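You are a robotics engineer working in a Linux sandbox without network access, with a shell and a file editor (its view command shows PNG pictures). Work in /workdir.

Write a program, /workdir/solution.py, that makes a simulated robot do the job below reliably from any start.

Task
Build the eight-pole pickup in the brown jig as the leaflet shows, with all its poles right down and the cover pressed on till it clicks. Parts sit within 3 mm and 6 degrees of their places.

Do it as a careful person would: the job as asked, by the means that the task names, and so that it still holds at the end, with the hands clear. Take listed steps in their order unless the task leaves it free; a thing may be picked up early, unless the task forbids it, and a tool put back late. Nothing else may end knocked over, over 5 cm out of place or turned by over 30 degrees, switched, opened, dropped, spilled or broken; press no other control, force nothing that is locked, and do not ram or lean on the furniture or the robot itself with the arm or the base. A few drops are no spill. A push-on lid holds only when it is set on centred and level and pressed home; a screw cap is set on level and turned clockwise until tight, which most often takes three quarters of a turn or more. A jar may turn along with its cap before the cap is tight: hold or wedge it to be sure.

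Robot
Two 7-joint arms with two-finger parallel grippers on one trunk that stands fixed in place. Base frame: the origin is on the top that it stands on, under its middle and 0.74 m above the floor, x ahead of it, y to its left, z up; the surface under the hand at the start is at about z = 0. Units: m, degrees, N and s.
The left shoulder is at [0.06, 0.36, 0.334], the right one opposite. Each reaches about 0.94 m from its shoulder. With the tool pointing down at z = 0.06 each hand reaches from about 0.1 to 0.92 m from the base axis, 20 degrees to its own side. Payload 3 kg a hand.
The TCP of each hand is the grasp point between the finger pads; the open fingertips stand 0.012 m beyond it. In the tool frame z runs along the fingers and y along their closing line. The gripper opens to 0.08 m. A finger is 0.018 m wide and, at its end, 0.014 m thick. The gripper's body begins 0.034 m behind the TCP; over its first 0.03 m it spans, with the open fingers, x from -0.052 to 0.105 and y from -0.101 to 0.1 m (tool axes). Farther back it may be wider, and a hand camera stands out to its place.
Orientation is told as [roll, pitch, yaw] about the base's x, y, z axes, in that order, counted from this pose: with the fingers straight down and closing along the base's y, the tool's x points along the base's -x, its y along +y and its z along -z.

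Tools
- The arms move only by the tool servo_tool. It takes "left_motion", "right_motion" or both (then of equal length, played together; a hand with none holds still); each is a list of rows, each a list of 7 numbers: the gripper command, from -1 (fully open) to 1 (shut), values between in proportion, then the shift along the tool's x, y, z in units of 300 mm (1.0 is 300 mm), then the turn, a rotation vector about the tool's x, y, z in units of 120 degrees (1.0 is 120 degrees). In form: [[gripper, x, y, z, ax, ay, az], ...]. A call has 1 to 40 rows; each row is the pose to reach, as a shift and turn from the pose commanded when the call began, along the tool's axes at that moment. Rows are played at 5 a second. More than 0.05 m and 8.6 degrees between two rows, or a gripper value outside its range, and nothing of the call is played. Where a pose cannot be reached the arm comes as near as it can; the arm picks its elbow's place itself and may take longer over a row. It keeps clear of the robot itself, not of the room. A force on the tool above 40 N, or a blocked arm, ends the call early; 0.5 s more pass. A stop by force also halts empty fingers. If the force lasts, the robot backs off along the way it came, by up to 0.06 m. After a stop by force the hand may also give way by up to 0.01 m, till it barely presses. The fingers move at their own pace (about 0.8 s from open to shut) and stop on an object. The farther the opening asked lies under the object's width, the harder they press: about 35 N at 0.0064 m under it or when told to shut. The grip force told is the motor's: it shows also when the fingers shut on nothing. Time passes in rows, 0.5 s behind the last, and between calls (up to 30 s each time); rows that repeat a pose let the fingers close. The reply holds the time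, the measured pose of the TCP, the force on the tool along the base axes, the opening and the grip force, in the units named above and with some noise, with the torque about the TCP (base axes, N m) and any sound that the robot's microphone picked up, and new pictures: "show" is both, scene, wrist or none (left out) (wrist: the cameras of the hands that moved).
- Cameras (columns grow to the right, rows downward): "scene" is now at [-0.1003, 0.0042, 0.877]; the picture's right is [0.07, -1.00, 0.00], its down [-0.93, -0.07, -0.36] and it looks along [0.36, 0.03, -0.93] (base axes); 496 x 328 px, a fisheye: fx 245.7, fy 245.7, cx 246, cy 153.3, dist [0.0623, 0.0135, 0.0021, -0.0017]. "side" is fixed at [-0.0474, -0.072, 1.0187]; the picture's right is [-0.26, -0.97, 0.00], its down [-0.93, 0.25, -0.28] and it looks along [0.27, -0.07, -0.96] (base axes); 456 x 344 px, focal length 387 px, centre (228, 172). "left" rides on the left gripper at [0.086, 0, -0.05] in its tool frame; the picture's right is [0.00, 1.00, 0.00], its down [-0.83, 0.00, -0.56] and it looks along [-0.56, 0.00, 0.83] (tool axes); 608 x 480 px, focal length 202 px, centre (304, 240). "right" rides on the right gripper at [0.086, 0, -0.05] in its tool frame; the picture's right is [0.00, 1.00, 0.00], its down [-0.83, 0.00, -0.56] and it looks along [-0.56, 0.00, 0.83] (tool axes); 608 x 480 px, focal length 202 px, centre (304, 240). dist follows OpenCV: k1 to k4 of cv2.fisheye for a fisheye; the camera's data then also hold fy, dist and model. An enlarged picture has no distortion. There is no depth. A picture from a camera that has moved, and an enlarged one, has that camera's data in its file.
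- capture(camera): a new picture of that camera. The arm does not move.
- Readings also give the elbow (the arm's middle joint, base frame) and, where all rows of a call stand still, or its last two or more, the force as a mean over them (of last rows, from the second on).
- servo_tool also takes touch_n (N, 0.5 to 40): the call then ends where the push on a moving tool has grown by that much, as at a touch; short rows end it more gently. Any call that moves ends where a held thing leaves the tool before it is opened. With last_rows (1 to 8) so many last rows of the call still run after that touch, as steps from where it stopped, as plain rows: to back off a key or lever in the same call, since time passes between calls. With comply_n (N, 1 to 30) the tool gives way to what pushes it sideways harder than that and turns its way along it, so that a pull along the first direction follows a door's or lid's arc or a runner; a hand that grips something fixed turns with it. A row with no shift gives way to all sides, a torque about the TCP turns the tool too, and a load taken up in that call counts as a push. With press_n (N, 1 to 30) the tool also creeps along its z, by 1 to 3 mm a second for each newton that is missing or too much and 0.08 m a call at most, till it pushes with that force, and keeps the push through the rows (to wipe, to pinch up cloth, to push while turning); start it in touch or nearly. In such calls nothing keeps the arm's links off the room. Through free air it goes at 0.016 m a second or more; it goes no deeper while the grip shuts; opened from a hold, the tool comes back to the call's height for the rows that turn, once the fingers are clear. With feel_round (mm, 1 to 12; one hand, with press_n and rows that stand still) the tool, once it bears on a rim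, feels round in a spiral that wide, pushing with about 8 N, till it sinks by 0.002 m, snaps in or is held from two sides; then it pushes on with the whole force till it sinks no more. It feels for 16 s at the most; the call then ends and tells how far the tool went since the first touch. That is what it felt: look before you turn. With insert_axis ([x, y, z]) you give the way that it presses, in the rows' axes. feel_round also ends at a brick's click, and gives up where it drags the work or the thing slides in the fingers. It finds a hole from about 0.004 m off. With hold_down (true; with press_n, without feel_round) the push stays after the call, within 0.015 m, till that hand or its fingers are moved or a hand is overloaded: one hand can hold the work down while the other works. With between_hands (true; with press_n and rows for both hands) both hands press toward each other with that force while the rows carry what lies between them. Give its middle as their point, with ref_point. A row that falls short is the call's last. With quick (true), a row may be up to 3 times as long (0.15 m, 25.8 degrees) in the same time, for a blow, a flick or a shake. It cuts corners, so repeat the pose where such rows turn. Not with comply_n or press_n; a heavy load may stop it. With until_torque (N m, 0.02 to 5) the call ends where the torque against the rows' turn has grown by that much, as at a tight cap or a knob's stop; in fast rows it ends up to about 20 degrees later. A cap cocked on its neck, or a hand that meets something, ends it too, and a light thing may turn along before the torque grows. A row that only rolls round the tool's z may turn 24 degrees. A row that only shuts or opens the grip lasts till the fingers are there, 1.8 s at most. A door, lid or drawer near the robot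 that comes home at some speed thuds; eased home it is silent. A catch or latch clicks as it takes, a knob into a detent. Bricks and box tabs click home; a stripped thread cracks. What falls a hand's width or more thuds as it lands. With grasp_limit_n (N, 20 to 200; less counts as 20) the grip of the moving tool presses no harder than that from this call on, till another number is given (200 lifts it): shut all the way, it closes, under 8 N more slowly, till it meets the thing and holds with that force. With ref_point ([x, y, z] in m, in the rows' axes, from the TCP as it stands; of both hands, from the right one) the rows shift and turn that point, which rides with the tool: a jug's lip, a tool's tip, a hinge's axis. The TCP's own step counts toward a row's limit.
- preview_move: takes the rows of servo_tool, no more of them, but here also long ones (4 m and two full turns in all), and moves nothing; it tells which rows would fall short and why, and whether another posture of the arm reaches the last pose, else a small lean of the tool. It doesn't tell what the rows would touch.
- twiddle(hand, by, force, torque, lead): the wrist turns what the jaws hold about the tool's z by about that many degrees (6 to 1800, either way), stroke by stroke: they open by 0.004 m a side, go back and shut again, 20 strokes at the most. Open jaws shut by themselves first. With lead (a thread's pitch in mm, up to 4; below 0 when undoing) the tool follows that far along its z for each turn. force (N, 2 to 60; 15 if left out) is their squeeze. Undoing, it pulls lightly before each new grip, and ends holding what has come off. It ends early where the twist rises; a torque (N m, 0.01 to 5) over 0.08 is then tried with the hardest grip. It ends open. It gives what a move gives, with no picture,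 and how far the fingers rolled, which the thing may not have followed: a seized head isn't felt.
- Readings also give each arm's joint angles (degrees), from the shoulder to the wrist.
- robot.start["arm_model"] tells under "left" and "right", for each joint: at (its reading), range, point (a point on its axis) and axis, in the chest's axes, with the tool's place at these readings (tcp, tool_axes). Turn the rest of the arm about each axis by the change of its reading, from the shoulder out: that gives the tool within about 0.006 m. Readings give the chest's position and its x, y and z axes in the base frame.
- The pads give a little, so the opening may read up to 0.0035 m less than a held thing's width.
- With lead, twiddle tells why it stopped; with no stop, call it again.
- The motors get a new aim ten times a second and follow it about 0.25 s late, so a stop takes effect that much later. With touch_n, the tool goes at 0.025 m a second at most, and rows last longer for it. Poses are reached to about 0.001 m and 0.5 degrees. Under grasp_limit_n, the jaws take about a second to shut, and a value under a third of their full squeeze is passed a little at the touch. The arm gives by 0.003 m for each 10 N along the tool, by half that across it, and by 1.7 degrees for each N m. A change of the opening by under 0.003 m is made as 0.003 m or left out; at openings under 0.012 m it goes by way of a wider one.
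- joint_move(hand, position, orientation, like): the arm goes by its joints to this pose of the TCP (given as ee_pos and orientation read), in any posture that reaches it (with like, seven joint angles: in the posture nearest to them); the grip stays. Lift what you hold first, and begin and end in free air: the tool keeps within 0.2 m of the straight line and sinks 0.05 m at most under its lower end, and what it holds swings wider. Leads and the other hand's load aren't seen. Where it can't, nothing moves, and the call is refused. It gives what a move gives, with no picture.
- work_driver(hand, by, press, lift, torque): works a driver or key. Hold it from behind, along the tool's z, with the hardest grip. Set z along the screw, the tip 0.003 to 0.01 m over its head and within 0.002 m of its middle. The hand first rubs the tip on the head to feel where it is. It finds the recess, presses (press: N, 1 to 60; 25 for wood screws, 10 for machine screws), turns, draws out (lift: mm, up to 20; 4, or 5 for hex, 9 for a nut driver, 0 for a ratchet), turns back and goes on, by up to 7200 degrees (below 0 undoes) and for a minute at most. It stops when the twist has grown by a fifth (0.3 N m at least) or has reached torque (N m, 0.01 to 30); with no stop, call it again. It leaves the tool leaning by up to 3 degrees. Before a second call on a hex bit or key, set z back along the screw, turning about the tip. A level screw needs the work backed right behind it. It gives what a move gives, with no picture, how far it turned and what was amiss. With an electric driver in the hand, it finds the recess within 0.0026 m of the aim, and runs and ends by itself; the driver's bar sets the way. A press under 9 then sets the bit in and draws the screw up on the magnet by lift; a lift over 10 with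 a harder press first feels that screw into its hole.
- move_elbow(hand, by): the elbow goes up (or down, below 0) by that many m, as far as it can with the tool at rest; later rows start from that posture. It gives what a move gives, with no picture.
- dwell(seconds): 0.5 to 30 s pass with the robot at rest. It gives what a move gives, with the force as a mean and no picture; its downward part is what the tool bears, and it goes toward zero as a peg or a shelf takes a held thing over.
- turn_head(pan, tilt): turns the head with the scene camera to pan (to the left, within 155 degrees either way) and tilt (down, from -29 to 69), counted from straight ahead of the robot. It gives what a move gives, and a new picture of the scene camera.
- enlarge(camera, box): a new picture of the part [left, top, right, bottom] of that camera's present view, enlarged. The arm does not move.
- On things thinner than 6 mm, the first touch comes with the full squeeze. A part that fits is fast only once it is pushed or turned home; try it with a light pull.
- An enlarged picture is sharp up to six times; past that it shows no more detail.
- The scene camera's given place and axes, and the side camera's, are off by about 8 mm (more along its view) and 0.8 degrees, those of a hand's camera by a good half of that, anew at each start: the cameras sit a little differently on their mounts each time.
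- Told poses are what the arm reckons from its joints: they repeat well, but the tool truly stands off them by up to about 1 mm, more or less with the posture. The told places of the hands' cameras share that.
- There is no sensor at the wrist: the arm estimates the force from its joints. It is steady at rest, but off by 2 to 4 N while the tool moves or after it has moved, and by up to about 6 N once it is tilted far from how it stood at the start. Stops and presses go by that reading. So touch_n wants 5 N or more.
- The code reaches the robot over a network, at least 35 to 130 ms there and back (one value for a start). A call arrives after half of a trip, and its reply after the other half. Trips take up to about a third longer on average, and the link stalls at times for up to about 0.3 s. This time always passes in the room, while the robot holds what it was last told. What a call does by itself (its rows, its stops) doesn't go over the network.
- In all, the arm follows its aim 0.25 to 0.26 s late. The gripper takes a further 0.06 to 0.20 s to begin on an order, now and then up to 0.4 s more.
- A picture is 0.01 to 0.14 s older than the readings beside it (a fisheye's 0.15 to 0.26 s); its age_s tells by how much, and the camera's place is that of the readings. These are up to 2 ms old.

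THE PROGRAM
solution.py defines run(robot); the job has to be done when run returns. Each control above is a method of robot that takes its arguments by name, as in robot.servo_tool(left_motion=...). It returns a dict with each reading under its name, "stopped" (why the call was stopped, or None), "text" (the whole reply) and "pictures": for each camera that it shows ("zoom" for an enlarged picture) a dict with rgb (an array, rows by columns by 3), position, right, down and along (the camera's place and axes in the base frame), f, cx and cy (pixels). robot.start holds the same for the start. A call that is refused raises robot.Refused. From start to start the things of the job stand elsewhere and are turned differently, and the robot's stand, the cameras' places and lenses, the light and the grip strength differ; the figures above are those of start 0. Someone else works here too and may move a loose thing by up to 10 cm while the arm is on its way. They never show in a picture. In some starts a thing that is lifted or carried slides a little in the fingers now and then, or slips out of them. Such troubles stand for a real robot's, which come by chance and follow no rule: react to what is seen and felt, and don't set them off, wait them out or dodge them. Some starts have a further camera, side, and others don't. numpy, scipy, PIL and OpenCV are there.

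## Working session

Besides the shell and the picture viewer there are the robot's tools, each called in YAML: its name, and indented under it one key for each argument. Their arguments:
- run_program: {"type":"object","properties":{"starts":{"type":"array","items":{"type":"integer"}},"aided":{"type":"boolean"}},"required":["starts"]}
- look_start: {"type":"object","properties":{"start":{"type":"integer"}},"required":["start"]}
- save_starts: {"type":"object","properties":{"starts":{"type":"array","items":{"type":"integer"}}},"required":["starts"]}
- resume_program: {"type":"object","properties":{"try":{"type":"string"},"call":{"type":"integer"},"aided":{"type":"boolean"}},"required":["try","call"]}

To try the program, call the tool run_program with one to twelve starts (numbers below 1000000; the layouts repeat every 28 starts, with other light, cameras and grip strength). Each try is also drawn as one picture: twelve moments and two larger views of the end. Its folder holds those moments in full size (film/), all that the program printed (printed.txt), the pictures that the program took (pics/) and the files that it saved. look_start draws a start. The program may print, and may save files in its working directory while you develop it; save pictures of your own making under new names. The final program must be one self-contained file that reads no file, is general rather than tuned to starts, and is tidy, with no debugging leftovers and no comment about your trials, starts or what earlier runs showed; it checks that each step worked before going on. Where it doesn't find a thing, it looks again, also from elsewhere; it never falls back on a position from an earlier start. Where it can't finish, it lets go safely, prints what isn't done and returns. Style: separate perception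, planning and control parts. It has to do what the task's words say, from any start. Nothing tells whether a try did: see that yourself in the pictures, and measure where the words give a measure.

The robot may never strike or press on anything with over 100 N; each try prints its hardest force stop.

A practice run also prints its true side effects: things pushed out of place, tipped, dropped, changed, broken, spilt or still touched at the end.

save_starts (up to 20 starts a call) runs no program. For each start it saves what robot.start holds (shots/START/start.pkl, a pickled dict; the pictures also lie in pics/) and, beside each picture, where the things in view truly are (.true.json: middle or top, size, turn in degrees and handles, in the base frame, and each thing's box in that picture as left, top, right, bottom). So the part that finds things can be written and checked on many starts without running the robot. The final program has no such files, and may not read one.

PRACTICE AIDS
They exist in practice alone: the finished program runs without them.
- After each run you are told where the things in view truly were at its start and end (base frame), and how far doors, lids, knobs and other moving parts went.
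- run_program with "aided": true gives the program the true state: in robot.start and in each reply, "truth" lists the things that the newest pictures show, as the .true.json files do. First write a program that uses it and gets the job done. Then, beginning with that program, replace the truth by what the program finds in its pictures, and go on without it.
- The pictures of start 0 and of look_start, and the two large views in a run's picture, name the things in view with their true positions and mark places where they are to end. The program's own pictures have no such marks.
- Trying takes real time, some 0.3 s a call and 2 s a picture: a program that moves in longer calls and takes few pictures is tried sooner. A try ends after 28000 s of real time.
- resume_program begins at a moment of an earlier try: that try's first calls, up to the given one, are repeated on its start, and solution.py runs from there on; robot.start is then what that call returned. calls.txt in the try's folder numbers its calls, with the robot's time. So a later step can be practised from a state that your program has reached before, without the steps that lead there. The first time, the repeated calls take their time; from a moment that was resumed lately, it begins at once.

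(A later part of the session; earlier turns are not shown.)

View /workdir/v/t.png

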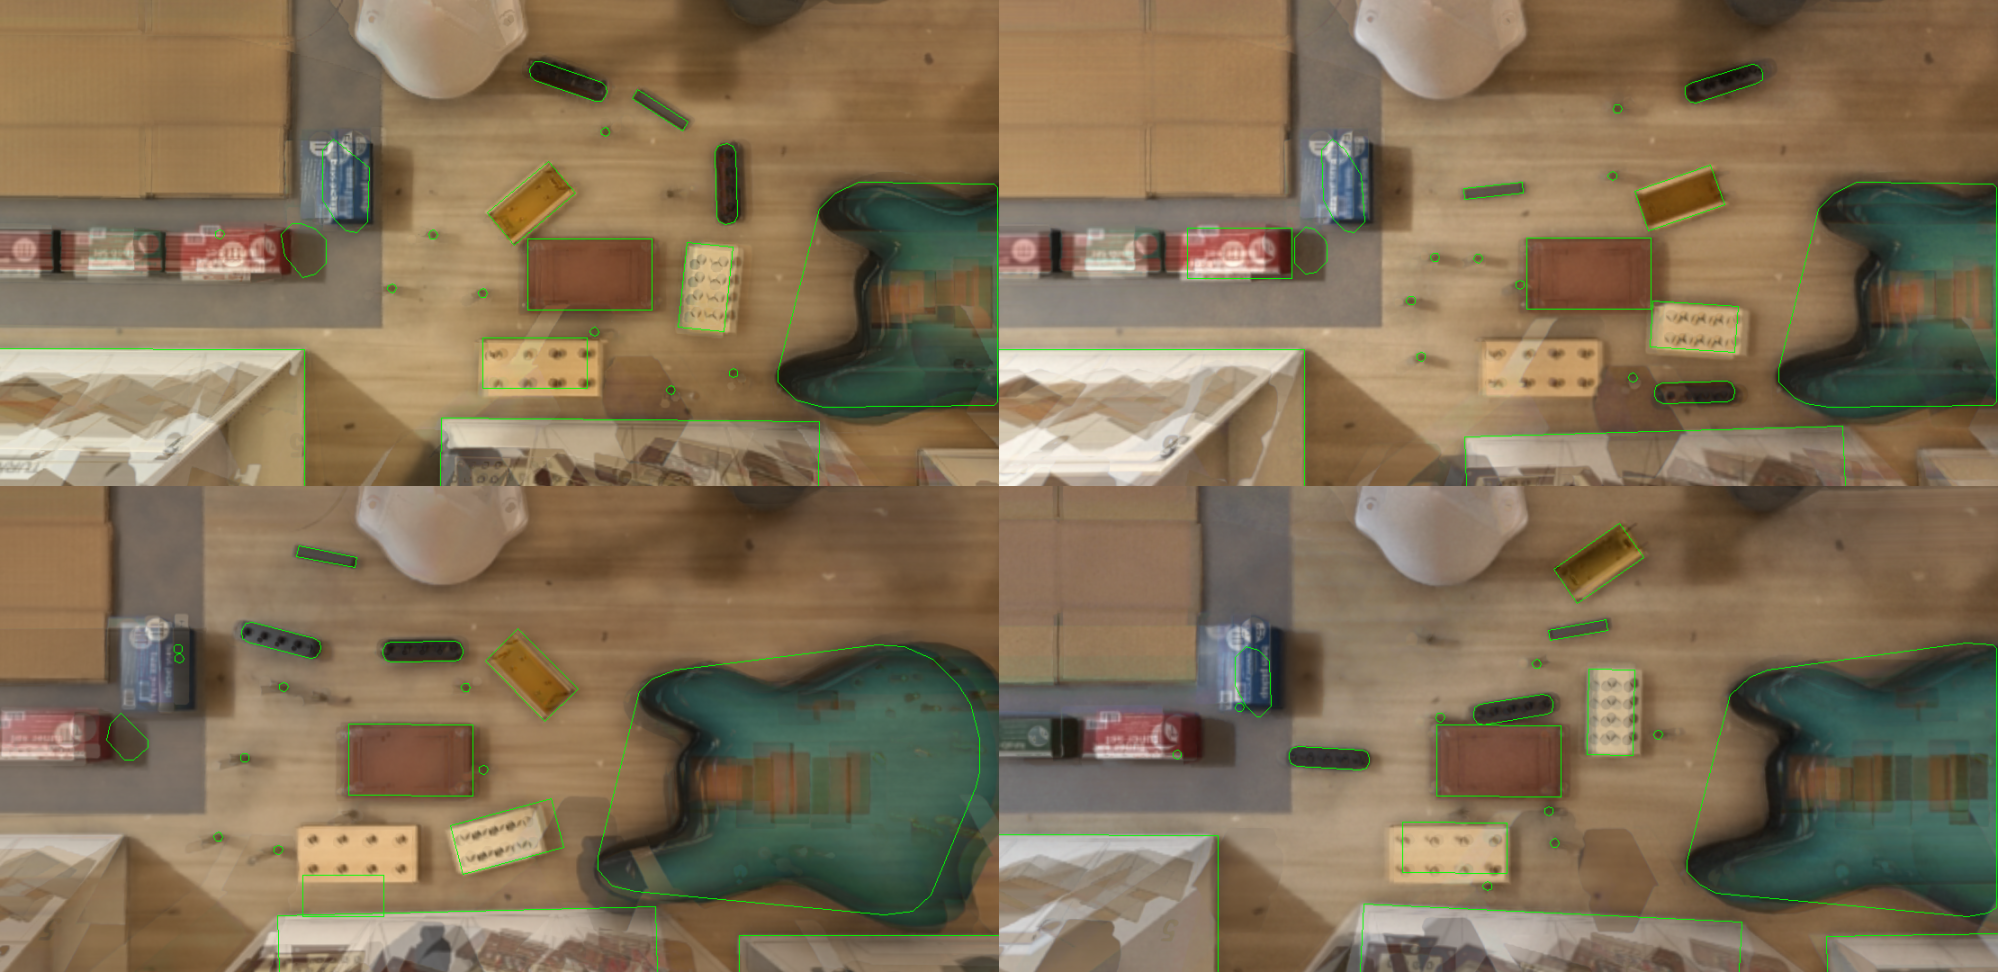

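```bash
cd /workdir; ls; ls src runs; wc -l src/*.py; cat mk.sh; cat src/00* 2>/dev/null; cat src/10_geometry.py
```

```text
b.py
b2.py
ba.py
c.py
c2.py
dims.py
explib.py
he_b.pkl
lay.py
lib.py
mk.sh
off.py
pics
runs
shots
solution.py
src
start0
t_cal.py
t_ik.py
t_sv.py
v
x1.py
x2.py
xutil.py
runs:
003_start0
004_start0
005_start0
006_start2
007_start0
007_start4
008_start0
009_start0
010_start0
010_start12
010_start2
010_start3

src:
10_geometry.py
20_parts.py
30_vision.py
40_survey.py
50_kinematics.py
70_control.py
  201 src/10_geometry.py
  146 src/20_parts.py
  163 src/30_vision.py
  189 src/40_survey.py
   85 src/50_kinematics.py
  147 src/70_control.py
  931 total
#!/bin/bash
# lib.py = all sections; solution.py = lib + optional extra file
cd /workdir; cat src/[0-9]*.py > lib.py
if [ -n "$1" ]; then cat lib.py "$@" > solution.py; fi
"""Builds the eight-pole pickup in its jig.

Lengths are in mm and angles in degrees; a pose is a 4 x 4 matrix. The file has
five parts: geometry, perception, planning, control and the task itself.
"""
import functools
import itertools
from dataclasses import dataclass

import cv2
import numpy as np
from scipy import fft, ndimage
from scipy.spatial import ConvexHull
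from scipy.spatial.transform import Rotation

# =============================================================================
# Geometry
# =============================================================================

HANDS = ("left", "right")
UP = np.array([0.0, 0.0, 1.0])
POINTING_DOWN = np.diag([-1.0, 1.0, -1.0])
CORNERS = ((1, 1), (-1, 1), (-1, -1), (1, -1))


def frame(rotation, position):
    pose = np.eye(4)
    pose[:3, :3], pose[:3, 3] = rotation, position
    return pose


def motion(x=0.0, y=0.0, z=0.0, rx=0.0, ry=0.0, rz=0.0):
    """The pose that a shift and a rotation vector lead to."""
    return frame(cv2.Rodrigues(np.radians([rx, ry, rz], dtype=float))[0], (x, y, z))


def motion_of(pose):
    """The six numbers that motion() turns into this pose."""
    return np.r_[pose[:3, 3], Rotation.from_matrix(pose[:3, :3]).as_rotvec(degrees=True)]


def inverse(pose):
    return frame(pose[:3, :3].T, -pose[:3, :3].T @ pose[:3, 3])


def transform(pose, points):
    return np.asarray(points, float) @ pose[:3, :3].T + pose[:3, 3]


def shifted(pose, shift):
    """The pose moved along the base axes."""
    return frame(pose[:3, :3], pose[:3, 3] + shift)


def yaw_of(pose):
    return np.degrees(np.arctan2(pose[1, 0], pose[0, 0]))


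def tilt_of(pose):
    return np.degrees(np.arccos(np.clip(abs(pose[2, 2]), 0, 1)))


def flattened(pose, z=None):
    """The level pose with the same place and yaw."""
    return motion(pose[0, 3], pose[1, 3], pose[2, 3] if z is None else z, rz=yaw_of(pose))


def gap_between(a, b):
    """Distance and angle from one pose to another."""
    step = motion_of(inverse(a) @ b)
    return np.linalg.norm(step[:3]), np.linalg.norm(step[3:])


def blend(a, b, share):
    return a @ motion(*(share * motion_of(inverse(a) @ b)))


def unit(vectors):
    vectors = np.asarray(vectors, float)
    return vectors / np.maximum(np.linalg.norm(vectors, axis=-1, keepdims=True), 1e-9)


def rectangle(half_x, half_y, x=0.0, y=0.0, radius=0.0, pieces=5):
    """Corner points of a rectangle, anticlockwise, with rounded corners if asked."""
    turns = np.linspace(0, np.pi / 2, pieces + 1) if radius else np.zeros(1)
    return np.vstack([np.c_[x + sx * (half_x - radius) + radius * np.cos(turns + k * np.pi / 2),
                            y + sy * (half_y - radius) + radius * np.sin(turns + k * np.pi / 2)]
                      for k, (sx, sy) in enumerate(CORNERS)])


def ring(radius, x=0.0, y=0.0, pieces=16):
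    turns = np.arange(pieces) * 2 * np.pi / pieces
    return np.c_[x + radius * np.cos(turns), y + radius * np.sin(turns)]


class Solid:
    """A convex body, kept as its corners and the planes that bound it."""

    def __init__(self, corners, normals=None):
        self.corners = np.asarray(corners, float)
        if normals is None:
            normals = np.unique(ConvexHull(self.corners).equations[:, :3].round(5), axis=0)
        self.normals, self.offsets = normals, (self.corners @ normals.T).max(axis=0)
        self.low, self.high = self.corners.min(axis=0), self.corners.max(axis=0)

    @classmethod
    def prism(cls, outline, foot, top):
        return cls([(*corner, z) for corner in outline for z in (foot, top)])

    @classmethod
    def box(cls, xs, ys, zs):
        return cls(list(itertools.product(xs, ys, zs)), np.vstack([np.eye(3), -np.eye(3)]))

    def placed(self, pose):
        return Solid(transform(pose, self.corners), self.normals @ pose[:3, :3].T)

    def swept(self, shift):
        """The room that the body takes up on a straight move."""
        sides = np.cross(self.normals, shift)
        sides = unit(sides[np.linalg.norm(sides, axis=1) > 1e-3])
        return Solid(np.vstack([self.corners, self.corners + shift]), np.vstack([self.normals, sides, -sides]))

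    def distance(self, points):
        """A lower bound of the distance to each point; below zero inside."""
        return (points @ self.normals.T - self.offsets).max(axis=-1)

    def separation(self, other):
        """A lower bound of the distance to another body; below zero if they may overlap."""
        return max(((other.corners @ self.normals.T).min(axis=0) - self.offsets).max(),
                   ((self.corners @ other.normals.T).min(axis=0) - other.offsets).max())

    def hides(self, points, eye, margin):
        """Whether the body, grown by the margin, lies between each point and the eye."""
        height = points @ self.normals.T - self.offsets - margin
        slope = (eye - points) @ self.normals.T
        slope[np.abs(slope) < 1e-9] = 1e-9
        crossing = -height / slope
        enter = np.where(slope < 0, crossing, 0.0).max(axis=1).clip(0.0)
        leave = np.where(slope > 0, crossing, 1.0).min(axis=1).clip(None, 1.0)
        return enter < leave


class Shape:
    """What a thing looks like: its edges, its upright rods and the solids that hide them."""

    def __init__(self, name, size, spacing=2.0):
        self.name, self.size, self.spacing = name, np.array(size, float), spacing
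        self.hull = Solid.prism(rectangle(size[0] / 2, size[1] / 2), 0, size[2])
        self.points, self.tangents = np.zeros((0, 3)), np.zeros((0, 3))
        self.solids, self.rods = [], []

    def as_in(self, view):
        """The shape as it was when this view was taken."""
        return self

    def add_line(self, start, end):
        start, end = np.array(start, float), np.array(end, float)
        count = max(1, round(np.linalg.norm(end - start) / self.spacing))
        shares = (np.arange(count)[:, None] + 0.5) / count
        self.points = np.vstack([self.points, start + shares * (end - start)])
        self.tangents = np.vstack([self.tangents, np.tile(unit(end - start), (count, 1))])

    def add_loop(self, outline, z):
        for start, end in zip(outline, np.roll(outline, -1, axis=0)):
            self.add_line((*start, z), (*end, z))

    def add_circle(self, radius, x, y, z, count=16):
        spokes = ring(1.0, pieces=count)
        self.points = np.vstack([self.points, np.c_[(x, y) + radius * spokes, np.full(count, z)]])
        self.tangents = np.vstack([self.tangents, np.c_[-spokes[:, 1], spokes[:, 0], np.zeros(count)]])

    def add_block(self, outline, foot, top, edges=("top",)):
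        self.solids.append(Solid.prism(outline, foot, top))
        if "top" in edges:
            self.add_loop(outline, top)
        if "foot" in edges:
            self.add_loop(outline, foot)
        if "sides" in edges:
            for corner in outline:
                self.add_line((*corner, foot), (*corner, top))

    def add_rod(self, radius, x, y, foot, top):
        self.rods.append((radius, x, y, foot, top))
        self.solids.append(Solid.prism(ring(radius, x, y, 12), foot, top))

    def edges_seen_from(self, eye):
        """Edge points and tangents, with the flanks that the rods show to this eye."""
        points, tangents = [self.points], [self.tangents]
        for radius, x, y, foot, top in self.rods:
            heights = np.linspace(foot, top, round((top - foot) / self.spacing) + 2)[1:-1]
            toward = eye[:2] - (x, y)
            bearing = np.arctan2(toward[1], toward[0])
            spread = np.arccos(min(1.0, radius / max(np.linalg.norm(toward), 1e-6)))
            for turn in (bearing - spread, bearing + spread):
                flank = (x + radius * np.cos(turn), y + radius * np.sin(turn))
                points.append(np.c_[np.tile(flank, (len(heights), 1)), heights])
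                tangents.append(np.tile(UP, (len(heights), 1)))
        return np.vstack(points), np.vstack(tangents)

    def solids_at(self, pose):
        return [solid.placed(pose) for solid in self.solids]
```

```bash
cd /workdir; cat src/20_parts.py src/30_vision.py
```

```text
# ----------------------------------------------------------------------------- the things of the job
# Each shape has its origin in the middle of its foot, x along its length and z up.

JIG_TOP = 14.0
HOLE_PLACES = (-28.5, -9.5, 9.5, 28.5)
ROW_PLACES = (-11.8, 11.8)


def jig_shape():
    shape = Shape("jig", (138, 79, 18))
    shape.add_block(rectangle(68.8, 39.5), 0, JIG_TOP, edges=())
    shape.add_loop(rectangle(68.8, 39.5), JIG_TOP - 0.3)
    for side in (-1, 1):
        shape.add_block(rectangle(2.83, 30.07, side * 48.85), JIG_TOP, 16.85, edges=("top", "foot"))
    for sx, sy in CORNERS:
        shape.add_block(rectangle(14.92, 2.76, sx * 31.1, sy * 27.31), JIG_TOP, 16.85, edges=("top", "foot"))
        shape.add_block(ring(3.2, sx * 61.1, sy * 30.0, 8), JIG_TOP, 18.0, edges=())
        shape.add_circle(5.17, sx * 61.1, sy * 30.0, 15.15)
    return shape


def baseplate_shape():
    shape = Shape("baseplate", (89.6, 46.6, 18))
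    shape.add_block(rectangle(44.75, 23.35), 0, 2.2, edges=("top", "foot"))
    for side in (-1, 1):
        shape.add_block(rectangle(44.8, 2.52, 0, side * 20.75), 2.2, 8.0, edges=("top", "sides"))
        shape.add_block(rectangle(1.35, 5.8, side * 35.3), 2.2, 6.9)
    for sx, sy in CORNERS:
        shape.add_rod(1.5, sx * 40.25, sy * 11.8, 2.2, 15.0)
        shape.add_block(rectangle(1.93, 1.08, sx * 19.0, sy * 7.8), 2.2, 6.05)
    return shape


def magnet_shape():
    shape = Shape("magnet", (65.6, 11.8, 6), spacing=1.5)
    shape.add_block(rectangle(32.75, 5.87), 0, 5.95, edges=("top", "foot", "sides"))
    return shape


def coil_shape():
    shape = Shape("coil", (89, 22.5, 12))
    flange = rectangle(44.5, 11.25, radius=9.0)
    shape.add_block(flange, 0, 1.05, edges=("top", "foot"))
    shape.add_block(flange, 10.95, 12.0, edges=("top", "foot"))
    shape.add_block(rectangle(37, 10.3, radius=9.0, pieces=3), 1.05, 10.95, edges=())
    for x in HOLE_PLACES:
        shape.add_circle(5.17, x, 0, 12.0)
    for side in (-1, 1):
        shape.add_circle(2.12, side * 40.27, 0, 12.0, count=10)
    shape.hull = Solid.prism(rectangle(44.5, 11.25, radius=9.0, pieces=2), 0, 12)
    return shape


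def pole_shape():
    shape = Shape("pole", (9.5, 9.5, 24), spacing=1.2)
    shape.add_rod(4.75, 0, 0, 1.2, 22.8)
    shape.add_circle(3.98, 0, 0, 24.0, count=24)
    for z in (1.2, 22.8):
        shape.add_circle(4.75, 0, 0, z, count=24)
    shape.hull = Solid.prism(ring(4.9, pieces=12), 0, 24)
    return shape


def cover_shape():
    shape = Shape("cover", (94.6, 51.4, 16))
    shape.add_block(rectangle(47.3, 25.65, radius=3.2, pieces=2), 0, 15.5, edges=("foot",))
    shape.add_loop(rectangle(46.75, 25.2, radius=2.6, pieces=2), 16.0)
    for x, y in itertools.product(HOLE_PLACES, ROW_PLACES):
        shape.add_circle(5.7, x, y, 16.0)
    return shape


def rack_shape():
    shape = Shape("rack", (116, 56, 12))
    shape.add_block(rectangle(58, 28), 0, 12, edges=("top", "foot"))
    for x, y in itertools.product((-42, -14, 14, 42), (-14, 14)):
        shape.add_circle(5.2, x, y, 12)
    return shape


def leaflet_shape():
    """A card that stands like a tent, with its printed face towards -x."""
    shape = Shape("leaflet", (193, 420, 265), spacing=12.0)
    shape.hull = Solid([(x, y, z) for y in (-210, 210) for x, z in ((-96.5, 0), (0, 265), (96.5, 0))])
    shape.solids.append(shape.hull)
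    shape.add_line((-96.5, -210, 0), (-96.5, 210, 0))
    for y in (-210, 210):
        shape.add_line((-96.5, y, 0), (0, y, 265))
    return shape


JIG, BASEPLATE, MAGNET = jig_shape(), baseplate_shape(), magnet_shape()
COIL, POLE, COVER = coil_shape(), pole_shape(), cover_shape()
RACK, LEAFLET = rack_shape(), leaflet_shape()


# ----------------------------------------------------------------------------- the hand, in the tool frame

WIDE_OPEN = 80.0
FINGERTIP = 12.0
CAMERA_MOUNT = frame(np.array([[0, 1, 0], unit([-0.8265, 0, -0.563]), unit([-0.563, 0, 0.8265])]).T, (86, 0, -50))

# Edges of one finger that face the camera; y counts from the face of its pad.
FINGER_EDGES = (((8.84, 9.40, 9.61), (9.10, 9.33, -5.62)), ((8.69, 14.30, 9.47), (8.87, 14.35, -5.80)),
                ((8.13, 0.19, 10.17), (8.17, 9.20, 10.33)), ((10.51, 7.95, -5.97), (-8.69, 7.97, -5.95)),
                ((-8.84, 0.44, -5.28), (-8.71, 8.18, -5.56)), ((9.30, 15.85, -6.64), (10.36, 25.65, -23.13)),
                ((-8.79, 7.87, -5.79), (-9.92, 15.38, -18.81)), ((10.47, 25.14, -23.26), (10.44, 25.21, -35.26)))

FINGER_SOLIDS = (
    Solid.box((-9, 9), (0, 14.4), (-6, FINGERTIP - 0.5)),
    Solid([(sx * x, y, z) for sx in (-1, 1) for x, y, z in
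           ((9.5, 8, -6), (9.5, 15.9, -6), (10.5, 25.7, -23), (10.5, 25.7, -35), (10.5, 12, -35))]))

BODY_SOLIDS = (
    Solid([(sx * x, sy * y, z) for sx, sy in CORNERS for x, y, z in ((20, 102, -34), (31, 104, -90), (31, 104, -112))]),
    Solid([(x, sy * 20, z) for sy in (-1, 1) for x, z in ((70, -42), (106, -46), (112, -85), (20, -112), (20, -80))]),
    Solid.box((-55, -15), (-20, 20), (-82, -42)),
    Solid.prism(ring(46, pieces=8), -262, -112),
    Solid.prism(ring(88, pieces=8), -157, -118))


def finger_solids(opening):
    return [solid.placed(motion(y=side * opening / 2, rz=90 - 90 * side))
            for side in (-1, 1) for solid in FINGER_SOLIDS]


def hand_solids(opening):
    return [*finger_solids(opening), *BODY_SOLIDS]


class Fingers:
    """The edges of both fingers, at the opening that each view was taken with."""

    @staticmethod
    @functools.lru_cache(maxsize=8)
    def at(opening):
        shape = Shape("fingers", (18, opening + 50, 45), spacing=0.8)
        for side, edge in itertools.product((-1, 1), np.array(FINGER_EDGES)):
            start, end = (edge + (0, opening / 2, 0)) * (1, side, 1)
            shape.add_line(start + 0.08 * (end - start), end + 0.08 * (start - end))
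        return shape

    def as_in(self, view):
        return self.at(view.opening)


# =============================================================================
# Perception: pictures and edge fitting
# =============================================================================

class View:
    """A picture with the pose of the camera that took it."""

    def __init__(self, picture, pose, screens=(), opening=80.0):
        self.rgb = np.ascontiguousarray(picture["rgb"])
        self.focal = float(picture["f"])
        self.centre = np.array([picture["cx"], picture["cy"]], float) - 0.5
        self.pose, self.screens, self.opening = pose, list(screens), opening
        self._light, self._fields = None, {}

    @property
    def eye(self):
        return self.pose[:3, 3]

    def project(self, points):
        local = (points - self.eye) @ self.pose[:3, :3]
        return self.centre + self.focal * local[..., :2] / np.maximum(local[..., 2:], 1e-3)

    def holds(self, pixels, border=4.0):
        rows, columns = self.rgb.shape[:2]
        return ((pixels >= border) & (pixels <= (columns - 1 - border, rows - 1 - border))).all(axis=-1)

    def sees(self, points, screens=()):
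        """Which points lie in the picture and are hidden neither by the hand nor by the screens."""
        seen = self.holds(self.project(points))
        for solid, margin in [*((solid, 0.8) for solid in self.screens), *((solid, -0.15) for solid in screens)]:
            if seen.any():
                seen[seen] = ~solid.hides(points[seen], self.eye, margin)
        return seen

    def grain_at(self, point):
        """Millimetres to a pixel at this point."""
        return max((point - self.eye) @ self.pose[:3, 2], 1.0) / self.focal

    @property
    def light(self):
        """The smoothed picture in linear light, where blur does not shift an edge."""
        if self._light is None:
            self._light = cv2.GaussianBlur((self.rgb.astype(np.float32) / 128) ** 2.2, (0, 0), 0.8)
        return self._light

    def field(self, blur):
        """Edge directions as doubled angles, of length near one on any clear edge."""
        blur = round(2 * max(blur, 0.5)) / 2
        if blur not in self._fields:
            self._fields[blur] = cv2.GaussianBlur(edge_field(self.rgb), (0, 0), blur)
        return self._fields[blur]


def edge_field(rgb, faint=1.8):
    smooth = cv2.GaussianBlur(rgb.astype(np.float32), (0, 0), 0.9)
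    dx, dy = (cv2.Sobel(smooth, -1, *order, scale=1 / 8) for order in ((1, 0), (0, 1)))
    doubled = np.dstack([(dx * dx - dy * dy).mean(axis=2), (2 * dx * dy).mean(axis=2)])
    strength = np.hypot(doubled[..., 0], doubled[..., 1])
    ridge = strength / (cv2.dilate(strength, np.ones((5, 5))) + 1e-6)
    return doubled * (ridge / (strength + faint ** 2))[..., None]


def sample(image, pixels, method=cv2.INTER_LINEAR):
    pixels = pixels.astype(np.float32)
    return cv2.remap(image, pixels[..., 0], pixels[..., 1], method, borderMode=cv2.BORDER_REPLICATE)


class Outline:
    """The edge points of a posed shape that one view shows, and how they move with the pose."""

    def __init__(self, view, shape, pose, screens=()):
        local, tangents = shape.edges_seen_from(transform(inverse(pose), view.eye))
        points = transform(pose, local)
        seen = view.sees(points, [*shape.solids_at(pose), *screens])
        self.view, self.index, self.local, self.points = view, np.flatnonzero(seen), local[seen], points[seen]
        self.pixels = view.project(self.points)
        self.along = unit(view.project(self.points + 0.05 * tangents[seen] @ pose[:3, :3].T) - self.pixels)
        self.across = self.along[:, ::-1] * (-1, 1)
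        self.flow = np.stack([view.project(transform(pose @ motion(*step), self.local)) - self.pixels
                              for step in 0.01 * np.eye(6)], axis=2) / 0.01

    def scores(self, steps, blur):
        """Summed agreement with the picture's edges, for each small motion of the shape."""
        shifts = (self.flow.reshape(-1, 6) @ steps.T).reshape(len(self.pixels), 2, -1).transpose(0, 2, 1)
        values = sample(self.view.field(blur), self.pixels[:, None] + shifts)
        nx, ny = self.across.T
        return (nx * nx - ny * ny) @ values[..., 0] + (2 * nx * ny) @ values[..., 1]

    def offsets(self, reach, faint=1.2):
        """How far across each point the likeliest edge lies, in pixels, and how clear it is (0 to 1)."""
        steps = np.arange(-reach - 1.5, reach + 1.6, 0.5)
        line = self.pixels[:, None] + steps[None, :, None] * self.across[:, None]
        profile = sum(sample(self.view.light, line + side * self.along[:, None], cv2.INTER_CUBIC)
                      for side in (-1.5, 0.0, 1.5)) / 3
        slope = np.sqrt(((profile[:, 2:] - profile[:, :-2]) ** 2).mean(axis=2))
        level = ndimage.uniform_filter1d(profile.mean(axis=2), 7, axis=1, mode="nearest")[:, 2:-2]
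        before, here, after = slope[:, :-2], slope[:, 1:-1], slope[:, 2:]
        contrast = 58 * here / (level.clip(0) + 0.02) ** 0.545
        clarity = np.where((here >= before) & (here > after), contrast ** 2 / (contrast ** 2 + 9 * faint ** 2), 0.0)
        places = steps[2:-2] + 0.25 * (before - after) / np.minimum(before - 2 * here + after, -1e-9)
        merit = np.where(clarity > 0, clarity * np.exp(-0.5 * (places.clip(-99, 99) / (0.6 * reach)) ** 2), 0.0)
        best = (np.arange(len(merit)), merit.argmax(axis=1))
        return np.where(clarity[best] > 0, places[best], 0.0), clarity[best]


@dataclass
class Fit:
    pose: np.ndarray
    support: float = 0.0
    count: int = 0
    spread: np.ndarray = None


def outlines_of(shape, pose, views, screens):
    outlines = [Outline(view, shape.as_in(view), pose, screens) for view in views]
    return [outline for outline in outlines if len(outline.pixels) >= 6]


def search(shape, pose, views, span, screens=(), keep=3):
    """The best few poses on a grid round this one; span is its half size in the shape's own axes."""
    outlines = outlines_of(shape, pose, views, screens)
    if not outlines:
        return []
    speed = np.sqrt(np.mean(np.vstack([(outline.flow ** 2).sum(axis=1) for outline in outlines]), axis=0))
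    travel, blur = np.asarray(span, float) * speed, 1.0
    while np.prod(2 * np.floor(travel / (1.5 * blur) + 0.5) + 1) > 12000:
        blur += 0.5
    axes = [np.linspace(-half, half, 2 * count + 1) if count else np.zeros(1)
            for half, count in zip(span, np.floor(travel / (1.5 * blur) + 0.5).astype(int))]
    steps = np.stack(np.meshgrid(*axes, indexing="ij"), axis=-1)
    scores = sum(outline.scores(steps.reshape(-1, 6), blur) for outline in outlines).reshape(steps.shape[:-1])
    peaks = np.argwhere(scores == ndimage.maximum_filter(scores, 3, mode="nearest"))
    peaks = sorted(map(tuple, peaks), key=lambda peak: -scores[peak])[:keep]
    return [pose @ motion(*steps[peak]) for peak in peaks]


def refine(shape, pose, views, anchor, leeway, screens=()):
    """Draws the shape onto the edges near it; leeway says how far it may stray from the anchor."""
    stiffness = np.diag(1 / np.maximum(leeway, 1e-3) ** 2)
    for reach, tolerance in ((4.0, 2.0), (3.0, 1.0), (2.0, 0.6), (2.0, 0.5)):
        outlines = outlines_of(shape, pose, views, screens)
        if not outlines:
            return Fit(pose)
        slopes = np.vstack([np.einsum("ni,nij->nj", outline.across, outline.flow) for outline in outlines])
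        offsets, clarity = np.hstack([outline.offsets(reach) for outline in outlines])
        astray, step = motion_of(inverse(anchor) @ pose), np.zeros(6)
        for _ in range(4):
            weights = clarity / (1 + ((offsets - slopes @ step) / tolerance) ** 2)
            normal = (slopes.T * weights) @ slopes + stiffness
            step = np.linalg.solve(normal, slopes.T @ (weights * offsets) - stiffness @ astray)
        pose = pose @ motion(*step)
    support = np.mean(clarity * np.exp(-0.5 * ((offsets - slopes @ step) / 0.7) ** 2))
    return Fit(pose, float(support), len(offsets), np.sqrt(np.diag(np.linalg.inv(normal))))


def locate(shape, guess, views, span, leeway=None, screens=()):
    """The pose near the guess that explains the pictures best."""
    leeway = np.asarray(span if leeway is None else leeway, float)
    starts = [guess, *search(shape, guess, views, span, screens)]
    fits = [refine(shape, start, views, guess, leeway, screens) for start in starts]
    return max(fits, key=lambda fit: fit.support * np.sqrt(fit.count))
```

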